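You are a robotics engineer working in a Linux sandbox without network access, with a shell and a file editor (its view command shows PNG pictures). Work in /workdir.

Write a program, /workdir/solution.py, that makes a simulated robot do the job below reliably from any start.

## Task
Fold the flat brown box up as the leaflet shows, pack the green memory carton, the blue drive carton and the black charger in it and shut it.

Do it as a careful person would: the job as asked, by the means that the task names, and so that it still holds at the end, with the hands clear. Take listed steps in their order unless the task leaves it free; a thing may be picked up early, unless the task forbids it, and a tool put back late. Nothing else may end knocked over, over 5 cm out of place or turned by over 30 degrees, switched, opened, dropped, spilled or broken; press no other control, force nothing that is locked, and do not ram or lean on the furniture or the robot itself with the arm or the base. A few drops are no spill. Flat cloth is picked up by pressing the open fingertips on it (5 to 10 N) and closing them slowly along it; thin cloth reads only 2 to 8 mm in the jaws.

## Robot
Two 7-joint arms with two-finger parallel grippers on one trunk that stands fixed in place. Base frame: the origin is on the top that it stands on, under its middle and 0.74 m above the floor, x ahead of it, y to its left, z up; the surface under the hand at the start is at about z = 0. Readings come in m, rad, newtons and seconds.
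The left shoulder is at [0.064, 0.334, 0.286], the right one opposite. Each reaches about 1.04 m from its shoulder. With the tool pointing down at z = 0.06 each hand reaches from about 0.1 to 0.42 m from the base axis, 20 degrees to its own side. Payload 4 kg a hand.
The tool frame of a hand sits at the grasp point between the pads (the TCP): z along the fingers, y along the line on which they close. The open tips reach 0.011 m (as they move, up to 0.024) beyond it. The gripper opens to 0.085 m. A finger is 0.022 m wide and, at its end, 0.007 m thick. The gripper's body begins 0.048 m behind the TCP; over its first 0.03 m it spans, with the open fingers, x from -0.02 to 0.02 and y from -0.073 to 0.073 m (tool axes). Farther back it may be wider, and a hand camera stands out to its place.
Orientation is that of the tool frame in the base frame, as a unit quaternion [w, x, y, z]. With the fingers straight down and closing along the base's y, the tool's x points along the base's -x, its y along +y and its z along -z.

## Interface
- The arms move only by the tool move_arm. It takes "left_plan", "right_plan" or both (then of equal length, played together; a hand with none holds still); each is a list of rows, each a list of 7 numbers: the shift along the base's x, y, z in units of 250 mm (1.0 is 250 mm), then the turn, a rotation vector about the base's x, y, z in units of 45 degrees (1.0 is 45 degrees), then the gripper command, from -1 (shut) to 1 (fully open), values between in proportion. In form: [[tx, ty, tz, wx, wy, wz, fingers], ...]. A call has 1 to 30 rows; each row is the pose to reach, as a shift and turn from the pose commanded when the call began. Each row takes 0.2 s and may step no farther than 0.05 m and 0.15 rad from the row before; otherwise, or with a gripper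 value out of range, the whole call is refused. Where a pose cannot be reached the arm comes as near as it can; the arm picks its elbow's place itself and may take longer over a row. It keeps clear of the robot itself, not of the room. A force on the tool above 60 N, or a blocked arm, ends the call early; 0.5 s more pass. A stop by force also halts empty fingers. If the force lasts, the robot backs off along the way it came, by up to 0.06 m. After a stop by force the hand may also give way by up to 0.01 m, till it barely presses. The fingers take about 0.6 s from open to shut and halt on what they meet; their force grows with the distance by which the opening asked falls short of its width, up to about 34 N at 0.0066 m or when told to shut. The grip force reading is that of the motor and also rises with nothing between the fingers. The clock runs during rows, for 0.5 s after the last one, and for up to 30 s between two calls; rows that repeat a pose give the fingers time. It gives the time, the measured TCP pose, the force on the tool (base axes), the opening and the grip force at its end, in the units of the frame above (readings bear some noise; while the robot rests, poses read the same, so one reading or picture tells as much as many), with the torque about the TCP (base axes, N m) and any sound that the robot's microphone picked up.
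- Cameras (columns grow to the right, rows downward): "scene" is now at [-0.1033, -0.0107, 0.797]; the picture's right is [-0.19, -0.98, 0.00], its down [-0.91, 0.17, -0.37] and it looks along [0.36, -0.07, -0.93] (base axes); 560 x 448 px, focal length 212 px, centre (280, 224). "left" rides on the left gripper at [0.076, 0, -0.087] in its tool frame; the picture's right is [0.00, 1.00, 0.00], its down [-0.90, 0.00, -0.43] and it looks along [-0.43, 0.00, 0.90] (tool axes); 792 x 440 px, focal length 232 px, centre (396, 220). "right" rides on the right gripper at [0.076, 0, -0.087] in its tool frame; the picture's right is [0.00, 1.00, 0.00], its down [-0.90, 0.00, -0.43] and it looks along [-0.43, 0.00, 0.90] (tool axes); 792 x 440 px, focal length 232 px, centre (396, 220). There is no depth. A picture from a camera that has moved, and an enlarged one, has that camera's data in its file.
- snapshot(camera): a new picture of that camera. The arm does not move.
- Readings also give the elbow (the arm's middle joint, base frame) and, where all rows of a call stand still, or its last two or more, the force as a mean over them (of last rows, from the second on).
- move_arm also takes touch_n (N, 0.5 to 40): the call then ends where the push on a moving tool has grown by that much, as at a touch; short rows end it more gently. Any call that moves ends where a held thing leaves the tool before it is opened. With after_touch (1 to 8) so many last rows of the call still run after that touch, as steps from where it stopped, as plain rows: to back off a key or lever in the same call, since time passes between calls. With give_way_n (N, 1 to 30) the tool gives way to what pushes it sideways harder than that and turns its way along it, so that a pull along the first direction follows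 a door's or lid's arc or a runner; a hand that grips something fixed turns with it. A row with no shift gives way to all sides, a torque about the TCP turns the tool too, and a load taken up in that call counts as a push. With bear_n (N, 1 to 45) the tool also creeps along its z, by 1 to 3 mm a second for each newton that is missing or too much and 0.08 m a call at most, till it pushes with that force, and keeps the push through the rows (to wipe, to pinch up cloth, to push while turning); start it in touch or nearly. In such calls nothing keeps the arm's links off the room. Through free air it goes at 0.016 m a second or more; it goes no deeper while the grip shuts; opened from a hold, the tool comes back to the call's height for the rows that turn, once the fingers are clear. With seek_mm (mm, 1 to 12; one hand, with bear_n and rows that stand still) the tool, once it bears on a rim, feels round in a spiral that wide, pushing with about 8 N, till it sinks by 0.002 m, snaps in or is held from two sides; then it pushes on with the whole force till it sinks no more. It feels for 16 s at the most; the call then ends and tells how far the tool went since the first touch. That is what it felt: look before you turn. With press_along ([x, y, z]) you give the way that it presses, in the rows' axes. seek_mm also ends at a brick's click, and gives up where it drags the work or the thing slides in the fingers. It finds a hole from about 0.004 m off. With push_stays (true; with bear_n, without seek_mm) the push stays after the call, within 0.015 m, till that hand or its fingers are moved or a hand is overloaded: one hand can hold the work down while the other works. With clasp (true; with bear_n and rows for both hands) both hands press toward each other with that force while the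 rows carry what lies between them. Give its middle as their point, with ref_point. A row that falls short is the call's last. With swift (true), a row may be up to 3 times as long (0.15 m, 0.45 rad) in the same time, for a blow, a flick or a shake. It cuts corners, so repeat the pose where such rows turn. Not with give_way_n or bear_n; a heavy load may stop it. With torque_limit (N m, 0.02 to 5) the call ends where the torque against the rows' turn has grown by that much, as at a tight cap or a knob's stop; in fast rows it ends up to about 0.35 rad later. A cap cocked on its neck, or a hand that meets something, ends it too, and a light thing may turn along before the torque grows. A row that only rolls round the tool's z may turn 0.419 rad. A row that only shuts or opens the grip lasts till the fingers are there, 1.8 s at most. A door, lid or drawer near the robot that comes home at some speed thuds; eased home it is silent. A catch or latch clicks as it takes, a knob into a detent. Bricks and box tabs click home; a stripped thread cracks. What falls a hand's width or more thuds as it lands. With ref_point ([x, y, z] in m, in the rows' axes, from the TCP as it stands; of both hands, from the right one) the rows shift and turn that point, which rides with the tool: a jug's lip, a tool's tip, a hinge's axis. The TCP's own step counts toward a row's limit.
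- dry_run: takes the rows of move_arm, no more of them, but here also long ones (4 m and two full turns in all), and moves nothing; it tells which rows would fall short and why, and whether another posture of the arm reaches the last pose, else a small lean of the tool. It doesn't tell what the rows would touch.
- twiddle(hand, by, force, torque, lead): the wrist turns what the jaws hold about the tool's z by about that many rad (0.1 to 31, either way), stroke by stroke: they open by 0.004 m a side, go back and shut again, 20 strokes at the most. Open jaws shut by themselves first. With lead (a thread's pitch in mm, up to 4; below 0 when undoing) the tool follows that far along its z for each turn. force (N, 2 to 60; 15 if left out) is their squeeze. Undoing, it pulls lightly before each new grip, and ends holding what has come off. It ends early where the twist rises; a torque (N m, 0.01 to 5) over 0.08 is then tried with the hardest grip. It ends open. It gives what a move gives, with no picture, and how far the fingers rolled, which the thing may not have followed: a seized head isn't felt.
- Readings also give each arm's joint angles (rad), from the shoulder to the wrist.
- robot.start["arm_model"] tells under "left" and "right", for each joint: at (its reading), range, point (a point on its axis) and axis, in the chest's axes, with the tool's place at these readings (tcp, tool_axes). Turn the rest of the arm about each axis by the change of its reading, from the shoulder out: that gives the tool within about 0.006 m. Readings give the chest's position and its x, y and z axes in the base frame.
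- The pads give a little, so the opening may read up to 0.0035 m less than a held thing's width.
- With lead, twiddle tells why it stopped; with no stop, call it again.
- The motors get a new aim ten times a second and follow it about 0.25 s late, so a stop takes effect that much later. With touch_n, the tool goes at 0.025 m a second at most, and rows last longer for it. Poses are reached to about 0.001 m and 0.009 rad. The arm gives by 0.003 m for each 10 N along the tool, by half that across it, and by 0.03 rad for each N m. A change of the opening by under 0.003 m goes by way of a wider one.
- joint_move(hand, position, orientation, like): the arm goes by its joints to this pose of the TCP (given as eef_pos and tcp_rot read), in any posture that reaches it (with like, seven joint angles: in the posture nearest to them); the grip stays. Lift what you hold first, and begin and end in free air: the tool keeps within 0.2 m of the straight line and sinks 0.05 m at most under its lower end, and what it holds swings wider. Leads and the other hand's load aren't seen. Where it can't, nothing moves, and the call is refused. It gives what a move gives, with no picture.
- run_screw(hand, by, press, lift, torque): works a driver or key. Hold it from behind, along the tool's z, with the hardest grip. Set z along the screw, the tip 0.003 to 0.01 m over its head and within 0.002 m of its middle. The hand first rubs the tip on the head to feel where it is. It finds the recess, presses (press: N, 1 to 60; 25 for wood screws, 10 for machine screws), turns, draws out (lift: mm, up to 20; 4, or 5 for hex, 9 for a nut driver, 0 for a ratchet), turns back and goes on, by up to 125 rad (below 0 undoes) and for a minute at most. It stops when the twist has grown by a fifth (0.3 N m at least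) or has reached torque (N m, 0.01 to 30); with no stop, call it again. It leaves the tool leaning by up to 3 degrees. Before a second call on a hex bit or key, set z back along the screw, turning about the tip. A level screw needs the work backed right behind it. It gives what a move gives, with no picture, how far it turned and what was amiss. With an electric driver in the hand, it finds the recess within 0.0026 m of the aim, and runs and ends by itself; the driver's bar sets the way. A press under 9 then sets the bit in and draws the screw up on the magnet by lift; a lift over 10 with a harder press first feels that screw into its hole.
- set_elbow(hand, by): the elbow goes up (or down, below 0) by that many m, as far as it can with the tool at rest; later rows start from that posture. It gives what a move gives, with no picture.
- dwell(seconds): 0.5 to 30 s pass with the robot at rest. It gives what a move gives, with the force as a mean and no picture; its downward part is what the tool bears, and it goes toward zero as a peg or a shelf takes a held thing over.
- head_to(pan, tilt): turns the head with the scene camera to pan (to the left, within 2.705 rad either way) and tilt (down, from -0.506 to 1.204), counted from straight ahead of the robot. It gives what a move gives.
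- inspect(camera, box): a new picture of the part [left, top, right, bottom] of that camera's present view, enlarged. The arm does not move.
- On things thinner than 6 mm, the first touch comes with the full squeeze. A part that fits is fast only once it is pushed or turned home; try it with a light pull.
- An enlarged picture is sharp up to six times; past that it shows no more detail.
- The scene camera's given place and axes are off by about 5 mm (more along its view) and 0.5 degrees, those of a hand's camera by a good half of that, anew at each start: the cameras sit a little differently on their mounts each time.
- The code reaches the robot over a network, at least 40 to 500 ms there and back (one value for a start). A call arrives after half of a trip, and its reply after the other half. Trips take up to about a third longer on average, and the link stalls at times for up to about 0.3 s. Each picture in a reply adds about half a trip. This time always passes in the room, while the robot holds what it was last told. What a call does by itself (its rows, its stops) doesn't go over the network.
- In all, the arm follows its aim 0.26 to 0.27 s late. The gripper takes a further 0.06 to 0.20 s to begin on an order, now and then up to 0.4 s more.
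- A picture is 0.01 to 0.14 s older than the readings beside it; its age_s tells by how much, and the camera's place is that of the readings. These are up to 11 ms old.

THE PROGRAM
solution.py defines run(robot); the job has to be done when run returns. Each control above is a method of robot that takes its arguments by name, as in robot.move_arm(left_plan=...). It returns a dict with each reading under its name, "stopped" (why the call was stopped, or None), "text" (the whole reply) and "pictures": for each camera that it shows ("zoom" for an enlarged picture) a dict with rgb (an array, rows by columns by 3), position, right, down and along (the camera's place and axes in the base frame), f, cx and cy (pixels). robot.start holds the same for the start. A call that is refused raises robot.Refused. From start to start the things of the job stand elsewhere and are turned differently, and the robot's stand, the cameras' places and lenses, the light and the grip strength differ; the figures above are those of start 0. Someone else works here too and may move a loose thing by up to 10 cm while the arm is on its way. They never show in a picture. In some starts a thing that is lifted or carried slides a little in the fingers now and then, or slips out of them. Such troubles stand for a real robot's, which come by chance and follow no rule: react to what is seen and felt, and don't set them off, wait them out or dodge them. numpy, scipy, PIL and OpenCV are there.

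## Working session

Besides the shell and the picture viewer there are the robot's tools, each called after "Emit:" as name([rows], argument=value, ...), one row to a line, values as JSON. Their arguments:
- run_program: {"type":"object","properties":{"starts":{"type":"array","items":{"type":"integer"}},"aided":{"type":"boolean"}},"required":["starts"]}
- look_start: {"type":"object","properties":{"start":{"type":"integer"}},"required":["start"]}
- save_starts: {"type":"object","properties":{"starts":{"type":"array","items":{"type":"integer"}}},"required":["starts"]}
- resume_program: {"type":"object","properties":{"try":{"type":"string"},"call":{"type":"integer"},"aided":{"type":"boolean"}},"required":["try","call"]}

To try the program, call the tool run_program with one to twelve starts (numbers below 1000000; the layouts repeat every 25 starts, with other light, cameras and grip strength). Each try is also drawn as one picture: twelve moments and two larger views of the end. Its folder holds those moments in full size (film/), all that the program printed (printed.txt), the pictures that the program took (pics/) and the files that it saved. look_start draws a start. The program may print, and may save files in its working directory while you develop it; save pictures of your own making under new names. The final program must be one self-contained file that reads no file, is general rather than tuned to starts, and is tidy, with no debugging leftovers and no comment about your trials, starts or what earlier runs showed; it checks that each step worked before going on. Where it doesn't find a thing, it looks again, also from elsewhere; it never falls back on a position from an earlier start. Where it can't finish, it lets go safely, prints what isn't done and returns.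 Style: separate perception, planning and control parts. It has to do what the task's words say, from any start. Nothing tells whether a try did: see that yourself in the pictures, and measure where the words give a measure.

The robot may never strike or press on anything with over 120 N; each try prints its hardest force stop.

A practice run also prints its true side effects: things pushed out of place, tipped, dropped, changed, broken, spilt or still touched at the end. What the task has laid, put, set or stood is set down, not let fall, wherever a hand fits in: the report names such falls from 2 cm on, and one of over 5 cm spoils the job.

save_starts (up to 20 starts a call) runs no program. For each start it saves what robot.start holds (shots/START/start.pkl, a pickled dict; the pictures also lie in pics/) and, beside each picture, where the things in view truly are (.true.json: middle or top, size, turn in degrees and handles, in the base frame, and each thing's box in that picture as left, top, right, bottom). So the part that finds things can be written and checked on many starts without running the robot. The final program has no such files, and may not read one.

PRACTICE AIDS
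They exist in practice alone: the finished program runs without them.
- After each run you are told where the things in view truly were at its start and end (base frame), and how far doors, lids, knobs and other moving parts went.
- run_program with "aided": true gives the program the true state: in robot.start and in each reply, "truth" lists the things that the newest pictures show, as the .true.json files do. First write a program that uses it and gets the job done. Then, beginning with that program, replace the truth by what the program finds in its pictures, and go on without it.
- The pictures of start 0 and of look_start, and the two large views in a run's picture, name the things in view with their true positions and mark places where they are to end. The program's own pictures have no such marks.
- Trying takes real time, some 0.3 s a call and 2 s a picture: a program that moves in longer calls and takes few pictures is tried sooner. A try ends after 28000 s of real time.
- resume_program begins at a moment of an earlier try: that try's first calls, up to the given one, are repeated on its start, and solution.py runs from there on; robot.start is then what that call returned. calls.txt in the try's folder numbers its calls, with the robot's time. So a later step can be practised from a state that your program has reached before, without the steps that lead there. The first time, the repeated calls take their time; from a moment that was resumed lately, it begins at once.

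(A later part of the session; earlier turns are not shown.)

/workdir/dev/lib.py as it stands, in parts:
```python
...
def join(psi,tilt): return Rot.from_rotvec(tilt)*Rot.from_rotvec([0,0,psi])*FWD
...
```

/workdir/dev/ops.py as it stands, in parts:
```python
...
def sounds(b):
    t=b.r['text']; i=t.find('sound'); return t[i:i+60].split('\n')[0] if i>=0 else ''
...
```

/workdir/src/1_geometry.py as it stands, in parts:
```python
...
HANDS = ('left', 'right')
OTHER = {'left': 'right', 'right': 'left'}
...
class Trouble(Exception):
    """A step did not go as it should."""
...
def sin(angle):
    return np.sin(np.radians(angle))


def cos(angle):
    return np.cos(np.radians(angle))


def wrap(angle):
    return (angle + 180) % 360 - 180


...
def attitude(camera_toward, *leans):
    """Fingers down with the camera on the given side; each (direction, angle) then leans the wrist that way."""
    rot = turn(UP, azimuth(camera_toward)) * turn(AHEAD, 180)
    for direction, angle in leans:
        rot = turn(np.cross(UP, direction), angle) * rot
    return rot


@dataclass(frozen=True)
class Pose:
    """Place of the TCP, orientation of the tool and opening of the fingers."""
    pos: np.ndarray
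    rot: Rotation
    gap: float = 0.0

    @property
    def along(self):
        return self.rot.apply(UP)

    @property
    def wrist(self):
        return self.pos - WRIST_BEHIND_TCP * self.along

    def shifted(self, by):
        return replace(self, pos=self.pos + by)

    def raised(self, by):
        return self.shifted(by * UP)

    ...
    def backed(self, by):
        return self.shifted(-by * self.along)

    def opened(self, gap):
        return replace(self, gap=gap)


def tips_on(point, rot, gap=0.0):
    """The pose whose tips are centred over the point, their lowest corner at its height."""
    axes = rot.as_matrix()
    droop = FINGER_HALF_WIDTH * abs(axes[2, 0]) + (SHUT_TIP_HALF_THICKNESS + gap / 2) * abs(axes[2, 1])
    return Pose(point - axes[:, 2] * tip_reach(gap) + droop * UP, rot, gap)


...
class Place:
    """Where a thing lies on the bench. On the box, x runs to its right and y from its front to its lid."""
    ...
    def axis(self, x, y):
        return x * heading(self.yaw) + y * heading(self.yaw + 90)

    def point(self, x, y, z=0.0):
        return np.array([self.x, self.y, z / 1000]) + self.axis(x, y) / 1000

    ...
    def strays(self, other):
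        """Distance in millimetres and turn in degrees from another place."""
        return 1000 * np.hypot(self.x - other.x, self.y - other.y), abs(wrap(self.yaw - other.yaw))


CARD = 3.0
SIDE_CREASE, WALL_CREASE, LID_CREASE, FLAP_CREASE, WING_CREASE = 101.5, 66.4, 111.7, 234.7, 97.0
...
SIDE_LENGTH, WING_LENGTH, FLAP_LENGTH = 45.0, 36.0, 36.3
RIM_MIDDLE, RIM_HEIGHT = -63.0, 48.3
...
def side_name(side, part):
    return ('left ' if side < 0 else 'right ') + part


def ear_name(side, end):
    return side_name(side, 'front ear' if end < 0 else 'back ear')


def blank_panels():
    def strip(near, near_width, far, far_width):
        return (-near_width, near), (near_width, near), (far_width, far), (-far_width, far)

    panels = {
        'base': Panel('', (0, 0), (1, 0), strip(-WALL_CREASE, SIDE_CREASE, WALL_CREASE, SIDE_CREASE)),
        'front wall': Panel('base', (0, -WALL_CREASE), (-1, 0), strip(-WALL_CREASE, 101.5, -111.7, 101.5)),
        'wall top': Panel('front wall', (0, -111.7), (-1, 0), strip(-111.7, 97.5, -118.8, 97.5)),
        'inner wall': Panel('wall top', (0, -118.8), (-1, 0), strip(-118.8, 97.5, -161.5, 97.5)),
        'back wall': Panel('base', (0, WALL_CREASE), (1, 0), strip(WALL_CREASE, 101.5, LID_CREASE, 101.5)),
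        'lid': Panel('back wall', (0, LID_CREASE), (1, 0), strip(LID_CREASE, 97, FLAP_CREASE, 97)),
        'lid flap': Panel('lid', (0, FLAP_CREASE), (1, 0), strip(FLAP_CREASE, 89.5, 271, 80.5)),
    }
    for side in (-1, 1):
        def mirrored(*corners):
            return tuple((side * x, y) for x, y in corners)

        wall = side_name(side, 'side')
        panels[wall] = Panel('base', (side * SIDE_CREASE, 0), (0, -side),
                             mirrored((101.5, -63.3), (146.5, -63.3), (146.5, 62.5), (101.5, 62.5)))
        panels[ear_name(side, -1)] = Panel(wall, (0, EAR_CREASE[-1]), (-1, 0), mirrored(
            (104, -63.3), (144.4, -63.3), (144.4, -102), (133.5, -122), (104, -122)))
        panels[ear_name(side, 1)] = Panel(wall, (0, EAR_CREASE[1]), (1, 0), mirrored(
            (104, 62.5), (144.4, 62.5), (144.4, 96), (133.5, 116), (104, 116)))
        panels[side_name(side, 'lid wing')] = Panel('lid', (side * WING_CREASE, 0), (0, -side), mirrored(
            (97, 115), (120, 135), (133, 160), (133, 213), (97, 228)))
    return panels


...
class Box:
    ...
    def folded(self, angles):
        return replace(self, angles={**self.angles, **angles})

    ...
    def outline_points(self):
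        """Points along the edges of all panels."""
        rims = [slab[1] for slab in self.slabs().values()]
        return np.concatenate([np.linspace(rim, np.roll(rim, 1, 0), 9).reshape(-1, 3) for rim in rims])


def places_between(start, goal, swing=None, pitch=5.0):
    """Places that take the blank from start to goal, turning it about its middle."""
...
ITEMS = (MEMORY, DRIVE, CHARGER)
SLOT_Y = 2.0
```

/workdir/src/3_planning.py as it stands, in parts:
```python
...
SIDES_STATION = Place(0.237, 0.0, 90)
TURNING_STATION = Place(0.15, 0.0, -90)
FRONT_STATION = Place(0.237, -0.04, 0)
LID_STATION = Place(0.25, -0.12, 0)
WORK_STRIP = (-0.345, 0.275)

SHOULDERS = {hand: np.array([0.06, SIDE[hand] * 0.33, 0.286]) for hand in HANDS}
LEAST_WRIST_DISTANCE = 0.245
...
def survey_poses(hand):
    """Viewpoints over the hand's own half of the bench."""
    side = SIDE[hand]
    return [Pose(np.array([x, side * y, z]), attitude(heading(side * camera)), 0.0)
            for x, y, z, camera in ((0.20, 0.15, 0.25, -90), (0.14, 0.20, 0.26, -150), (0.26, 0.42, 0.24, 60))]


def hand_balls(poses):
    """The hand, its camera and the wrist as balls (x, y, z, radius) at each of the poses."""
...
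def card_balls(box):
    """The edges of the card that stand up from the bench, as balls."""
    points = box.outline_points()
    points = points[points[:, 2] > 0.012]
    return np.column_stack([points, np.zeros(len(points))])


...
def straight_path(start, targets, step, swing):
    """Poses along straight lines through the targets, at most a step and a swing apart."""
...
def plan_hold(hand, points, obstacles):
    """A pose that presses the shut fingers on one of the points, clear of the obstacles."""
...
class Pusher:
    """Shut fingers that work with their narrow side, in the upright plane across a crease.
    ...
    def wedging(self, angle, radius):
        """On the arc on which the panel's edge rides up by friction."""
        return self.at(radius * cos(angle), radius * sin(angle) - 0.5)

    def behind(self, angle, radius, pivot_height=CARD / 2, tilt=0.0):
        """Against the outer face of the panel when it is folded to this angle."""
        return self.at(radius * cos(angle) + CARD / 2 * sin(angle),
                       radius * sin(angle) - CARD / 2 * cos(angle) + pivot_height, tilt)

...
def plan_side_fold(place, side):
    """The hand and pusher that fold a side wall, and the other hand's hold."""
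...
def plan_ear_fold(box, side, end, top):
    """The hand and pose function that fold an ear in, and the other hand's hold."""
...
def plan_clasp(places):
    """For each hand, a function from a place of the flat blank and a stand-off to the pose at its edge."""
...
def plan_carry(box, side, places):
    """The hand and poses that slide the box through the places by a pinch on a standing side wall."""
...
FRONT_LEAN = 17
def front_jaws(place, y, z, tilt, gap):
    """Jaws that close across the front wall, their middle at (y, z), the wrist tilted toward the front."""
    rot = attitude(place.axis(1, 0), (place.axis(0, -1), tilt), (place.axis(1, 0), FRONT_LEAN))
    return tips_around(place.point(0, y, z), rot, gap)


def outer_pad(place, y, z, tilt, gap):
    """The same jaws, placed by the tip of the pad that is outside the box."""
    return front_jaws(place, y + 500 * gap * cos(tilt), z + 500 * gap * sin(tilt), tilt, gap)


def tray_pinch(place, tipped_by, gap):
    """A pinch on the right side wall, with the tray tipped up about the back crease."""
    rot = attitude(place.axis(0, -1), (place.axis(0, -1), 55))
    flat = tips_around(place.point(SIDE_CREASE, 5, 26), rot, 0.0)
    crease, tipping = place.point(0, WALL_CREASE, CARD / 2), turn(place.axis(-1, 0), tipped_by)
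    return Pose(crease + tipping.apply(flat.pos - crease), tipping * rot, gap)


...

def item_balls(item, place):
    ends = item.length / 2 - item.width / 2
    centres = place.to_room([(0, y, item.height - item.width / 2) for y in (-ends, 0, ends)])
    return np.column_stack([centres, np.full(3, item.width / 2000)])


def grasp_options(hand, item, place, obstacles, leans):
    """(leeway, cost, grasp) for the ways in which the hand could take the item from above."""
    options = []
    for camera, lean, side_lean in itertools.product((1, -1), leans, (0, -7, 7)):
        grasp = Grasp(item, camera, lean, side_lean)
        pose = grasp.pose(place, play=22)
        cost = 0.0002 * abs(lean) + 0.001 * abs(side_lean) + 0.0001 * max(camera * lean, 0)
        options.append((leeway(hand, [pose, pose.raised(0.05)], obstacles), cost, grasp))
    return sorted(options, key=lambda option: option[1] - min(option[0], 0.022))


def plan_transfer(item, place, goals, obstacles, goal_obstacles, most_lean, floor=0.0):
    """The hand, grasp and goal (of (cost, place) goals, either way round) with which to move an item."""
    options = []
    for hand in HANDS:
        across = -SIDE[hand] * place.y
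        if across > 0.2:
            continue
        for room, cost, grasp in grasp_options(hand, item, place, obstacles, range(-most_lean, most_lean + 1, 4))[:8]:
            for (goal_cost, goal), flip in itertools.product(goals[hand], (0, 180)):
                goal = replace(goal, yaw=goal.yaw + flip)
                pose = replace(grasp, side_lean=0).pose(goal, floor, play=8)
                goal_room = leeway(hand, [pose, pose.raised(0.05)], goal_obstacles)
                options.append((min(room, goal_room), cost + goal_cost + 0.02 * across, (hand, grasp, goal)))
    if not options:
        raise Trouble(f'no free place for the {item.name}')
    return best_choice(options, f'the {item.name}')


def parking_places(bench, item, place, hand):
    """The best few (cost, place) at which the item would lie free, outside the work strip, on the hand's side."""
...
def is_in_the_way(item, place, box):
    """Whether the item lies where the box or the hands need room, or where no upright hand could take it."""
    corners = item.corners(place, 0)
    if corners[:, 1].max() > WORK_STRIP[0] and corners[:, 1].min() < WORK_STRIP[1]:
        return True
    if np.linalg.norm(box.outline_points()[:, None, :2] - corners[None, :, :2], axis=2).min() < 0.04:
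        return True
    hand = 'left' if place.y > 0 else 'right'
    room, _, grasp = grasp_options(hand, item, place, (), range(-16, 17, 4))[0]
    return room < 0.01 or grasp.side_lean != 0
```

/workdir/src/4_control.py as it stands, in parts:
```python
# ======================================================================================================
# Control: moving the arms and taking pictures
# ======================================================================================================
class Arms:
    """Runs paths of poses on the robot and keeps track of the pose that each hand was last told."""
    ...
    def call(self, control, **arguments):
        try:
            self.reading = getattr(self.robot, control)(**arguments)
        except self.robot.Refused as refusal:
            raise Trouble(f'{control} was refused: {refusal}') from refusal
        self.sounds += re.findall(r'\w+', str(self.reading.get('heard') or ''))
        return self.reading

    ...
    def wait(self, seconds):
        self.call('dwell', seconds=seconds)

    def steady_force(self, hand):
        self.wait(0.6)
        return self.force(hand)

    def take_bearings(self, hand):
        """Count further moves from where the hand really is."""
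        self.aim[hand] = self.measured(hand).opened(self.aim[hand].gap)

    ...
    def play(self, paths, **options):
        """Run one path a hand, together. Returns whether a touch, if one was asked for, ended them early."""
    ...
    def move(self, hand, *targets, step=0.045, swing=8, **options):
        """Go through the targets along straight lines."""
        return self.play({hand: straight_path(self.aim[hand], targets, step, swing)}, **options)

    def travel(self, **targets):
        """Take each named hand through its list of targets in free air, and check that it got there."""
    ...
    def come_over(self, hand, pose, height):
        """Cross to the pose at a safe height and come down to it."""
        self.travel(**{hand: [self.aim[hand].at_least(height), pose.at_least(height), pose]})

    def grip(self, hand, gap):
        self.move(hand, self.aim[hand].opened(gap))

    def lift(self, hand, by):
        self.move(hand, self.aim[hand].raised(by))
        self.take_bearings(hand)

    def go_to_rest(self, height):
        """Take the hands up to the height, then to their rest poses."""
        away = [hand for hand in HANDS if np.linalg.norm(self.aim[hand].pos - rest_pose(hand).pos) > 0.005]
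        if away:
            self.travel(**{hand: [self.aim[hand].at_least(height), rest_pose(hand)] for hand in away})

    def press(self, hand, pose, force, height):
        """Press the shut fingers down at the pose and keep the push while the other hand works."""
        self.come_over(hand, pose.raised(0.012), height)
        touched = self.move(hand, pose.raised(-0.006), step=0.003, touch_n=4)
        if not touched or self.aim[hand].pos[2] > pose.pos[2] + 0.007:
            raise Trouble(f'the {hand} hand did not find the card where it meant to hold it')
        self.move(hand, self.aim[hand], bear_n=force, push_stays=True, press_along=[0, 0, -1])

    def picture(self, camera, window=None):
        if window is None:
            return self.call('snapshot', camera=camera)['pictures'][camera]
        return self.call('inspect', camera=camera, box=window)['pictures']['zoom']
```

```bash
cd /workdir/src && python3 - <<'E'
s=open('3_planning.py').read()
a=s.index("@dataclass(frozen=True)\nclass Grasp:"); b=s.index("def item_balls")
s=s[:a]+'''@dataclass(frozen=True)
class Grasp:
    """How a hand holds an item across its width: how deep, the camera's end of it, and two leans of the wrist."""
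    item: Item
    depth: float
    camera: int
    lean: float
    side_lean: float

    def pose(self, place, floor=0.0, play=0.0):
        """With the item at the place and the fingers open by play beyond its width."""
        rot = attitude(place.axis(0, self.camera), (place.axis(0, 1), self.lean), (place.axis(1, 0), self.side_lean))
        holding = tips_on(place.point(0, 0, floor + self.item.height - self.depth), rot, self.item.width / 1000)
        return holding.opened((self.item.width + play) / 1000)


'''+s[b:]
s=s.replace("def grasp_options(hand, item, place, obstacles, leans):","def grasp_options(hand, item, place, obstacles, most_lean, depth):")
s=s.replace("itertools.product((1, -1), leans, (0, -7, 7)):\n        grasp = Grasp(item, camera, lean, side_lean)","itertools.product((1, -1), range(-most_lean, most_lean + 1, 4), (0, -7, 7)):\n        grasp = Grasp(item, depth, camera, lean, side_lean)")
s=s.replace("def plan_transfer(item, place, goals, obstacles, goal_obstacles, most_lean, floor=0.0):","def plan_transfer(item, place, goals, obstacles, most_lean, depth, floor):")
s=s.replace("obstacles, range(-most_lean, most_lean + 1, 4))[:8]:","obstacles, most_lean, depth)[:8]:")
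s=s.replace("pose.raised(0.05)], goal_obstacles)","pose.raised(0.05)])")
s=s.replace("grasp_options(hand, item, place, (), range(-16, 17, 4))[0]","grasp_options(hand, item, place, (), 16, PACKING_DEPTH)[0]")
s=s.replace("WORK_STRIP = (-0.345, 0.275)\n","WORK_STRIP = (-0.345, 0.275)\nPACKING_DEPTH = 11\n")
open('3_planning.py','w').write(s)
E
cat > 5_job.py <<'E'


# ======================================================================================================
# The job
# ======================================================================================================

SIDES = [side_name(side, 'side') for side in (-1, 1)]
WINGS = [side_name(side, 'lid wing') for side in (-1, 1)]
FRONT = ['front wall', 'wall top', 'inner wall']


class Job:
    """The steps of the leaflet, each with its check. A step that fails is tried again from a fresh look."""

    def __init__(self, robot):
        self.arms = Arms(robot)
        self.cameras = Cameras()
        self.box = None
        self.views = []
        self.places = {}
        self.latched = False

    def steps(self):
        steps = [('find the box and the items', self.survey, ()),
                 ('bring the blank within reach', self.bring_blank, ())]
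        steps += [(f'fold up the {side_name(side, "side")}', self.fold_side, (side,)) for side in (1, -1)]
        steps += [(f'fold in the {ear_name(side, end)}', self.fold_ear, (side, end))
                  for side in (1, -1) for end in (-1, 1)]
        steps += [('raise the front wall', self.raise_front, ()),
                  ('roll the inner wall over and latch it', self.latch_front, ()),
                  ('fold up the back wall', self.fold_back_wall, ())]
        steps += [(f'fold the {name}', self.fold_lid_part, (name,)) for name in (*WINGS[::-1], 'lid flap')]
        steps += [('stand the box on its base', self.stand_tray, ())]
        steps += [(f'pack the {item.name}', self.pack, (item,)) for item in ITEMS]
        return steps + [('shut the lid', self.shut_lid, ())]

    def attempt(self, title, step, arguments, tries=4):
        """Returns whether the step got done."""
        for _ in range(tries):
            try:
                step(*arguments)
                return True
            except Trouble as trouble:
                print(f'{title}: {trouble}')
                self.let_go()
        return False

    def run(self):
        steps = self.steps()
        for index, (title, step, arguments) in enumerate(steps):
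            if not self.attempt(title, step, arguments):
                print('Not done: ' + '; '.join(title for title, _, _ in steps[index:]) + '.')
                return
        print('The box is folded, packed and shut.')

    # ---- looking

    def safe_height(self):
        top = self.box.outline_points()[:, 2].max() if self.box else 0.15
        return max(top + 0.05, 0.10)

    def view(self, camera):
        return self.cameras.view(camera, self.arms.picture(camera))

    def overview(self):
        return self.cameras.view('scene', self.arms.picture('scene', self.cameras.work_window))

    def look(self, *free):
        """From the rest poses, find the box's place and the named angles anew."""
        self.arms.go_to_rest(self.safe_height())
        self.views = [self.overview()] + [self.view(hand) for hand in HANDS]
        self.box = track_box(self.views, self.box, free)

    def fresh_look(self, *free):
        if not self.views:
            self.look(*free)
        self.views = []

    def confirm_box(self, *hands):
        """Check that the box still lies where the plan has it."""
        seen = track_box([self.overview()] + [self.view(hand) for hand in hands], self.box, ())
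        distance, turned = seen.place.strays(self.box.place)
        if distance > 5 or turned > 2.5:
            raise Trouble('the box has moved')

    def require(self, name, least, most=120):
        if not least <= self.box.angle(name) <= most:
            raise Trouble(f'the {name} stands at {self.box.angle(name):.0f} degrees')

    def survey(self):
        arms = self.arms
        arms.go_to_rest(0.0)
        self.cameras.aim_window(arms.call('head_to', pan=0.0, tilt=1.15)['pictures'].get('scene') or arms.picture('scene'))
        pictures = [('scene', arms.picture('scene', self.cameras.work_window))]
        pictures += [(hand, arms.picture(hand)) for hand in HANDS]
        for hand in HANDS:
            for pose in survey_poses(hand)[:2]:
                arms.travel(**{hand: [pose]})
                pictures.append((hand, arms.picture(hand)))
            arms.go_to_rest(0.0)
        self.box = self.cameras.calibrate(pictures)
        self.survey_views = [self.cameras.view(*picture) for picture in pictures]
        for item in ITEMS:
            self.locate(item, self.survey_views)

    def locate(self, item, views):
        """Find the item in the views, or else from other viewpoints."""
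        place = find_item(views, item, self.box, self.places.get(item))
        for hand, pose in [(hand, survey_poses(hand)[index]) for index in range(3) for hand in HANDS]:
            if place:
                break
            self.arms.go_to_rest(self.safe_height())
            self.arms.travel(**{hand: [pose]})
            place = find_item([self.view(hand)], item, self.box, self.places.get(item))
        if not place:
            raise Trouble(f'the {item.name} is nowhere to be seen')
        self.places[item] = place
        return place

    # ---- letting go

    def let_go(self):
        """Open what is gripped, back off along the fingers and go to rest."""
        arms = self.arms
        self.views = []
        for hand in HANDS:
            try:
                arms.take_bearings(hand)
                if arms.aim[hand].pos[2] < 0.2:
                    if arms.gap(hand) > 0.001:
                        arms.grip(hand, arms.gap(hand) + 0.016)
                    arms.move(hand, arms.aim[hand].backed(0.05), step=0.02)
                    arms.take_bearings(hand)
            except Trouble as trouble:
                print(f'letting go: {trouble}')
        try:
            arms.go_to_rest(self.safe_height())
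        except Trouble as trouble:
            print(f'letting go: {trouble}')

    # ---- moving the items

    def transfer(self, item, goals, most_lean, depth, floor, carry_height):
        """Pick the item up and set it down at one of the goals."""
        arms, place = self.arms, self.places[item]
        obstacles = np.concatenate([card_balls(self.box)] + [item_balls(other, at) for other, at in self.places.items()
                                                             if other is not item])
        hand, grasp, goal = plan_transfer(item, place, goals, obstacles, most_lean, depth, floor)
        arms.come_over(hand, grasp.pose(place, play=36).raised(0.06), self.safe_height())
        seen = refind_item(self.view(hand), item, place)
        if not seen or seen.strays(place)[0] > 12 or seen.strays(place)[1] > 10:
            raise Trouble(f'the {item.name} has moved')
        arms.move(hand, grasp.pose(seen, play=22).raised(depth / 1000 + 0.012))
        if arms.move(hand, grasp.pose(seen, play=22), step=0.005, touch_n=5):
            raise Trouble(f'the fingers came down on something by the {item.name}')
        arms.grip(hand, 0.0)
        self.check_holding(hand, item)
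        target = replace(grasp, side_lean=0).pose(goal, floor).opened(0.0)
        arms.travel(**{hand: [arms.aim[hand].raised(carry_height), target.raised(carry_height - floor / 1000)]})
        self.check_holding(hand, item)
        arms.move(hand, target.raised(-0.006), step=0.005, touch_n=3)
        landed = arms.aim[hand].pos[2] - target.pos[2]
        if landed > 0.016:
            raise Trouble(f'the {item.name} came down on something')
        arms.grip(hand, (item.width + 9) / 1000)
        arms.lift(hand, 0.06)
        self.places[item] = goal

    def check_holding(self, hand, item):
        if abs(1000 * self.arms.gap(hand) - item.width + 1.5) > 4:
            raise Trouble(f'the {item.name} is not in the fingers')

    def clear_the_way(self):
        """Park every item that lies where the box or the hands will need room."""
        for _ in range(2 * len(ITEMS)):
            if not self.views:
                self.look()
            views = self.views
            blocking = [item for item in ITEMS if is_in_the_way(item, self.locate(item, views), self.box)]
            if not blocking:
                return
            item = max(blocking, key=lambda item: self.places[item].x + 0.5 * abs(self.places[item].y))
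            place = self.places[item]
            bench = BenchMap(views, self.box, self.places, item)
            goals = {hand: parking_places(bench, item, place, hand) for hand in HANDS}
            self.views = []
            self.transfer(item, goals, most_lean=48, depth=item.height - 4, floor=0.0, carry_height=0.04)
        raise Trouble('items still lie in the way')

    def pack(self, item):
        self.fresh_look('back wall', 'lid')
        self.look('back wall', 'lid')
        place = self.locate(item, self.views)
        self.views = []
        slot = self.box.place.point(item.slot, SLOT_Y)
        goals = [(0.0, Place(slot[0], slot[1], self.box.place.yaw))]
        height = self.safe_height() - 0.03 if place.y > self.box.place.y else 0.07
        self.transfer(item, {hand: goals for hand in HANDS}, most_lean=20, depth=PACKING_DEPTH, floor=CARD,
                      carry_height=height)

    # ---- moving the box

    def slide_blank(self, goal):
        """Take the flat blank between the two hands, by its edges, and slide it to the goal."""
        arms, places = self.arms, places_between(self.box.place, goal, pitch=3)
        edges = plan_clasp(places)
        arms.travel(**{hand: [edges[hand](places[0], 10).raised(0.08)] for hand in HANDS})
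        self.confirm_box(*HANDS)
        for place, off, up, step in ((places[0], 10, 0.01, 0.045), (places[0], 10, 0, 0.004), (places[0], -2.5, 0, 0.004)):
            arms.play({hand: straight_path(arms.aim[hand], [edges[hand](place, off).raised(up)], step, 8) for hand in HANDS})
        arms.play({hand: [edges[hand](place, -2.5) for place in places] for hand in HANDS})
        arms.play({hand: [edges[hand](goal, off) for off in (1, 5, 9)] for hand in HANDS})
        self.box = replace(self.box, place=goal)

    def slide_by_pinch(self, hand, path, goal):
        """Pinch a standing wall at the first pose of the path and slide the box along it."""
        arms, jaws = self.arms, path[0].opened(0.04)
        arms.come_over(hand, jaws.raised(0.06), self.safe_height())
        self.confirm_box(OTHER[hand])
        if arms.move(hand, jaws, step=0.005, touch_n=6):
            raise Trouble('the fingers came down on the wall')
        arms.grip(hand, 0.0)
        arms.move(hand, *path[1:])
        arms.grip(hand, 0.04)
        arms.lift(hand, 0.06)
        self.box = replace(self.box, place=goal)

    def is_at(self, station, slack=12):
        distance, turned = self.box.place.strays(station)
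        return distance < slack and turned < slack / 2

    def bring_box(self, station):
        """Bring the part-folded box to the station, by a wall that already stands."""
        for _ in range(3):
            if self.is_at(station):
                return
            self.clear_the_way()
            self.views = []
            start = self.box.place
            swing = wrap(station.yaw - start.yaw)
            places = places_between(start, station, swing % 360 if swing < -120 else swing)
            if self.latched and abs(swing) < 30:
                hand, path = 'right', [front_jaws(place, RIM_MIDDLE, 22, 0, 0.0) for place in places]
            else:
                hand, path = plan_carry(self.box, 1, places)
            self.slide_by_pinch(hand, path, station)
            self.look(*[name for name in SIDES if self.box.angle(name) > 45 and not self.latched])
        raise Trouble('the box did not follow the hand')

    def bring_blank(self):
        for _ in range(4):
            self.clear_the_way()
            station = SIDES_STATION if sin(self.box.place.yaw) > 0 else TURNING_STATION
            if self.is_at(station):
                return
            self.views = []
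            self.slide_blank(station)
        raise Trouble('the blank did not follow the hands')

    # ---- folding

    def hold(self, hand, pose, force):
        self.views = []
        self.arms.press(hand, pose, force, self.safe_height())
        self.confirm_box(OTHER[hand])

    def wedge(self, hand, pusher, length, force, angle=0.0):
        """Push the fingers against the free edge of a panel till it will ride up; returns the radius reached."""
        arms, low = self.arms, max((length - 10) * sin(angle) - 4, -0.5)
        arms.come_over(hand, pusher.at(length + 8, low + 7), self.safe_height())
        arms.move(hand, pusher.at(length + 8, low), step=0.003)
        idle = arms.steady_force(hand) @ pusher.out
        radius = length - 3
        while radius > length - 16:
            arms.move(hand, pusher.at(radius * cos(angle), low), step=0.003)
            push = arms.steady_force(hand) @ pusher.out - idle
            if push > force - 1.5:
                return radius
            radius -= min(4, (force - push) / 2.5)
        if angle < 20:
            raise Trouble('the fingers did not meet the edge of the card')
        return length - 10

    def fold_panel(self, hand, pusher, name, length, force, top, seconds):
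        """Swing a panel that lies on the bench up and past upright, and hold it there so that the crease sets."""
        arms, start = self.arms, max(self.box.angle(name), 0.0)
        radius = self.wedge(hand, pusher, length, force, start)
        near = min(radius, length - 8)

        def arc(angle):
            return pusher.behind(angle, np.interp(angle, (55, 90), (radius, near)))

        rising = [pusher.wedging(angle, radius) for angle in (2, 4, 7, 10, 14, 18, 22, 26, 30, 35, 40, 45, 50, 55)
                  if angle > start]
        arms.move(hand, *rising, *map(arc, np.linspace(max(start, 60), top, 16)))
        arms.wait(seconds)
        arms.move(hand, *map(arc, np.linspace(top, 50, 9)))
        arms.lift(hand, 0.06)
        arms.lift(OTHER[hand], 0.06)
        self.box = self.box.folded({name: top - 60})
        self.look(name)

    def fold_side(self, side):
        name = side_name(side, 'side')
        self.fresh_look(name)
        if side < 0:
            self.bring_box(SIDES_STATION)
        if self.box.angle(name) < 74:
            hand, pusher, hold = plan_side_fold(self.box.place, side)
            self.hold(OTHER[hand], hold, 35)
            self.fold_panel(hand, pusher, name, SIDE_LENGTH, force=12, top=140, seconds=10)
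        self.require(name, 70)

    def fold_ear(self, side, end):
        arms, name, top = self.arms, ear_name(side, end), 150
        self.fresh_look(name)
        self.bring_box(SIDES_STATION)
        hand, at, hold = plan_ear_fold(self.box, side, end, top)
        self.hold(OTHER[hand], hold, 20)
        arms.come_over(hand, at(-35), self.safe_height())
        arms.move(hand, *map(at, np.linspace(-28, top, 20)))
        arms.wait(5)
        arms.move(hand, *map(at, np.linspace(top, 55, 10)))
        arms.lift(hand, 0.07)
        arms.lift(OTHER[hand], 0.07)
        self.box = self.box.folded({name: 85})
        self.look(name, side_name(side, 'side'))
        self.require(name, 70)

    def hold_base(self):
        place = self.box.place
        rot = attitude(place.axis(0, 1), (place.axis(1, 0), 8), (place.axis(0, 1), 28))
        self.hold('left', tips_on(place.point(35, 28, CARD), rot), 35)

    def raise_front(self):
        """Curl the tip of the front up, scoop it into the jaws and lift it about the front crease."""
        arms = self.arms
        self.fresh_look(*FRONT)
        self.bring_box(FRONT_STATION)
        place = self.box.place
        self.hold_base()
        pusher = Pusher(place.point(0, -115.3), place.axis(0, -1), FRONT_LEAN)
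        radius = self.wedge('right', pusher, 46.2, 8)
        arms.move('right', *(pusher.wedging(angle, radius) for angle in np.linspace(3, 52, 17)))
        arms.wait(2)
        arms.move('right', pusher.at(58, 32), pusher.at(58, 70), step=0.01)

        def jaws(wall, tilt, gap, back=0.0):
            y, z = -WALL_CREASE - 48.8 * cos(wall), CARD / 2 + 48.8 * sin(wall)
            return front_jaws(place, y - 24.5 * sin(tilt) - back, z + 24.5 * cos(tilt), tilt, gap)

        arms.travel(right=[jaws(0, 38, 0.042, back=36).raised(0.06)])
        arms.move('right', jaws(0, 38, 0.042, back=36), step=0.015)
        arms.move('right', jaws(0, 38, 0.042), step=0.008)
        arms.grip('right', 0.0)
        arms.move('right', *(jaws(wall, 38 * (1 - wall / 85), 0.0) for wall in np.linspace(0, 97, 22)))
        arms.wait(6)
        arms.move('right', *(jaws(wall, min(90 - wall, 25), 0.0) for wall in np.linspace(95, 55, 8)))
        arms.grip('right', 0.03)
        arms.move('right', arms.aim['right'].backed(0.05))
        arms.lift('left', 0.06)
        self.box = self.box.folded({'front wall': 52, 'wall top': 10, 'inner wall': 10})
        self.look(*FRONT)
        self.require('front wall', 35)

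    def latch_front(self):
        """Bend the inner wall over the ears, squeeze it against the front wall and press its tabs home."""
        arms = self.arms
        self.fresh_look(*FRONT)
        place = self.box.place
        self.hold_base()

        def finger(y, z):
            return front_jaws(place, y - 6.5 * cos(22), z - 6.5 * sin(22), 22, 0.0)

        arms.come_over('right', finger(-145, 66), self.safe_height())
        arms.move('right', finger(-90, 72), step=0.01)
        bend = ((-60, 76), (-45, 73), (-40, 66), (-42, 58), (-45, 52), (-47, 46), (-50, 41))
        arms.move('right', *(finger(y, z) for y, z in bend), step=0.004)
        arms.wait(4)
        arms.move('right', *(finger(y, z) for y, z in ((-52, 62), (-75, 85), (-110, 100), (-140, 100))), step=0.012)

        gap = 0.04
        arms.travel(right=[outer_pad(place, -140, 69, 48, gap), outer_pad(place, -140, 29, 48, gap)])
        walls = [(-WALL_CREASE - 36 * cos(wall) - 1.5 * sin(wall), 1.5 + 36 * sin(wall) - 1.5 * cos(wall), 48)
                 for wall in (55, 75, 91)]
        roll = [(-110, 29, 48), *walls] + [(-67, z, tilt) for z, tilt in
                                           ((36, 30), (36, 15), (36, 5), (27, 5), (20, 3), (14, 0), (8, 0))]
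        arms.move('right', *(outer_pad(place, *way, gap) for way in roll), step=0.005, swing=4)
        for z, gap in ((8, 0.03), (13, 0.03), (13, 0.022), (16, 0.022), (16, 0.014)):
            arms.move('right', outer_pad(place, -67, z, 0, gap), step=0.006)
        for z, gap in ((18, 0.014), (20, 0.01), (22, 0.01)):
            arms.move('right', outer_pad(place, -67, z, 0, gap).opened(0.0), step=0.006)
        arms.wait(2)
        if arms.gap('right') > 0.013:
            raise Trouble('the inner wall did not come up against the front wall')
        arms.grip('right', 0.03)
        arms.lift('right', 0.06)

        arms.move('right', front_jaws(place, RIM_MIDDLE, 70, 0, 0.0))
        arms.take_bearings('right')
        for z in np.arange(54, 35, -3):
            arms.move('right', front_jaws(place, RIM_MIDDLE, z, 0, 0.0), step=0.003)
            if arms.force('right')[2] > 24:
                break
        arms.lift('right', 0.05)
        arms.lift('left', 0.06)
        self.box = self.box.folded(dict.fromkeys(FRONT + SIDES + [ear_name(side, -1) for side in (-1, 1)], 90))
        self.look('front wall')
        if arms.sounds.count('click') < 2:
            raise Trouble('the tabs did not click home')
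        self.require('front wall', 84)
        self.latched = True

    def pinch_tray(self, tipped_by):
        arms, jaws = self.arms, tray_pinch(self.box.place, tipped_by, 0.04)
        arms.come_over('right', jaws.backed(0.06), self.safe_height())
        arms.move('right', jaws, step=0.015)
        arms.grip('right', 0.0)

    def release_tray(self):
        self.arms.grip('right', 0.04)
        self.arms.move('right', self.arms.aim['right'].backed(0.055))

    def fold_back_wall(self):
        """With the lid held down, roll the tray up about the back crease. It stays tipped, the lid on the bench."""
        arms = self.arms
        self.fresh_look('back wall')
        self.bring_box(LID_STATION)
        place = self.box.place
        path = [tray_pinch(place, angle, 0.0) for angle in np.linspace(0, 94, 15)]
        points = [place.point(-30, 190, CARD), place.point(-45, 200, CARD)]
        self.hold('left', plan_hold('left', points, hand_balls(path)), 25)
        self.pinch_tray(0)
        arms.move('right', *path)
        arms.wait(8)
        arms.move('right', *(tray_pinch(place, angle, 0.0) for angle in np.linspace(90, 50, 7)))
        self.release_tray()
        arms.lift('left', 0.06)
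        self.box = replace(self.box.folded({'back wall': 43}), tipped=True)
        self.look('back wall')
        self.require('back wall', 25)

    def fold_lid_part(self, name):
        self.fresh_look(name)
        place = self.box.place
        right, back = place.axis(1, 0), place.axis(0, 1)
        hand, pusher, spot, rot = {
            WINGS[1]: ('right', Pusher(place.point(WING_CREASE, 186), right), (-40, 200), attitude(-back, (back, 10))),
            WINGS[0]: ('left', Pusher(place.point(-WING_CREASE, 195), -right, camera=-1), (50, 185),
                       attitude(right, (right, 20), (back, -12))),
            'lid flap': ('left', Pusher(place.point(0, FLAP_CREASE), back, -12), (20, 150),
                         attitude(right, (right, 12), (back, -10)))}[name]
        length, force, top, least, most = ((FLAP_LENGTH, 16, 125, 45, 75) if name == 'lid flap'
                                           else (WING_LENGTH, 10, 158, 82, 110))
        self.hold(OTHER[hand], tips_on(place.point(*spot, CARD), rot), 35)
        self.fold_panel(hand, pusher, name, length, force, top, seconds=6)
        self.require(name, least, most)

    def stand_tray(self):
        self.fresh_look('back wall')
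        tipped_by = self.box.angle('back wall')
        self.pinch_tray(tipped_by)
        self.arms.move('right', *(tray_pinch(self.box.place, angle, 0.0) for angle in np.linspace(tipped_by, 0, 9)))
        self.release_tray()
        self.box = replace(self.box, tipped=False)
        self.look('back wall', 'lid')

    def shut_lid(self):
        """The left hand swings the lid over; the right holds the rim, then steers the flap in behind it."""
        arms = self.arms
        self.fresh_look('back wall', 'lid')
        place = self.box.place
        right, back = place.axis(1, 0), place.axis(0, 1)
        self.hold('right', tips_on(place.point(10, -68, RIM_HEIGHT), attitude(right, (right, 17), (back, -25))), 15)
        pusher = Pusher(place.point(-5, WALL_CREASE), back, -8)

        def on_lid(angle, radius=62):
            return pusher.behind(angle, radius, pivot_height=46.8, tilt=np.interp(angle, (90, 150), (0, 15)))

        arms.come_over('left', pusher.at(160, 100), self.safe_height())
        arms.move('left', *(pusher.behind(angle, 155) for angle in np.linspace(45, 90, 10)),
                  *(on_lid(angle, 105) for angle in np.linspace(95, 125, 7)))
        arms.move('right', arms.aim['right'].raised(0.02), arms.aim['right'].raised(0.02).shifted(-0.06 * back))
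        arms.take_bearings('right')
        guide = Pusher(place.point(5, 0), -back, 12)
        arms.travel(right=[guide.at(125, 90, 12), guide.at(105, 54, 12)])
        arms.move('left', on_lid(133, 105), on_lid(140, 105))
        arms.move('left', on_lid(140), step=0.005)
        arms.move('left', *map(on_lid, np.linspace(140, 165, 11)))
        for out, angle in ((80, 165), (74, 165), (68, 164), (62, 163), (57, 163), (53, 163), (53, 166), (53, 170), (53, 174)):
            arms.play({'right': straight_path(arms.aim['right'], [guide.at(out, 54, 12)], 0.003, 8),
                       'left': [on_lid(angle)]})
        arms.move('right', guide.at(80, 58, 12), guide.at(120, 100, 12), step=0.01)
        arms.move('left', *map(on_lid, (178, 182, 186)), step=0.002)
        arms.wait(8)
        arms.move('left', arms.aim['left'].raised(0.02), step=0.004)
        self.box = self.box.folded({'back wall': 90, 'lid': 90, 'lid flap': 87})
        self.look('back wall', 'lid')
        self.require('lid', 84)


def run(robot):
    Job(robot).run()
E
cat > /workdir/build.sh <<'E'
#!/bin/bash
# ./build.sh [hook file]
cd /workdir; cat src/1_geometry.py src/2_perception.py src/3_planning.py src/4_control.py src/5_job.py > main.py
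cp main.py solution.py; [ -n "$1" ] && cat dev/hook_base.py "$@" >> solution.py; python3 -c "import ast;ast.parse(open('solution.py').read())"
E
chmod +x /workdir/build.sh; cat > 2_perception.py <<'E'


class Cameras:
    def aim_window(self, picture):
        pts=np.array([(x,y,z) for x in (-0.04,0.46) for y in (-0.33,0.33) for z in (0,0.06)])
        d=pts-picture['position']; z=d@picture['along']
        u=picture['cx']+picture['f']*(d@picture['right'])/z; v=picture['cy']+picture['f']*(d@picture['down'])/z
        self.work_window=[int(u.min()),int(v.min()),int(u.max())+1,int(v.max())+1]
    def view(self,c,p): return p
E
cat > /workdir/dev/hook_base.py <<'E'


# ---------------- dev hooks
import pickle, os, time
np.set_printoptions(precision=3,suppress=True,linewidth=200)
class Spy:
    def __init__(s,robot):
        s._r=robot; s.start=robot.start; s.Refused=robot.Refused; s.n=0; s.T={}; s.k=0; s.step=''
        s.note(robot.start)
    def note(s,r):
        for t in r.get('truth',[]) or []: s.T[t['name'].replace('flat brown box ','')]=t
    def __getattr__(s,name):
        def f(**kw):
            s.n+=1
            r=getattr(s._r,name)(**kw); s.note(r)
            if name in('snapshot','inspect'):
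                p=list(r['pictures'].values())[0]; q={k:v for k,v in p.items() if k!='rgb'}
                q['png']=cv2.imencode('.png',p['rgb'])[1]; q['camera']=kw['camera']; q['truth']=dict(s.T); q['step']=s.step; q['call']=s.n
                q['hands']={h:(r[h+'_eef_pos'],r[h+'_tcp_rot'],r[h+'_finger_gap']) for h in HANDS}
                os.makedirs('v',exist_ok=True); pickle.dump(q,open('v/%04d.pkl'%s.n,'wb'))
            return r
        return f
E
cat > /workdir/dev/hook_survey.py <<'E'
def run(robot):
    spy=Spy(robot); j=Job(spy); Cameras.calibrate=lambda s,p:None; Job.locate=lambda *a:None
    j.survey(); print(j.cameras.work_window, spy.n)
E
cd /workdir && ./build.sh dev/hook_survey.py
```

```text
(no output)
```

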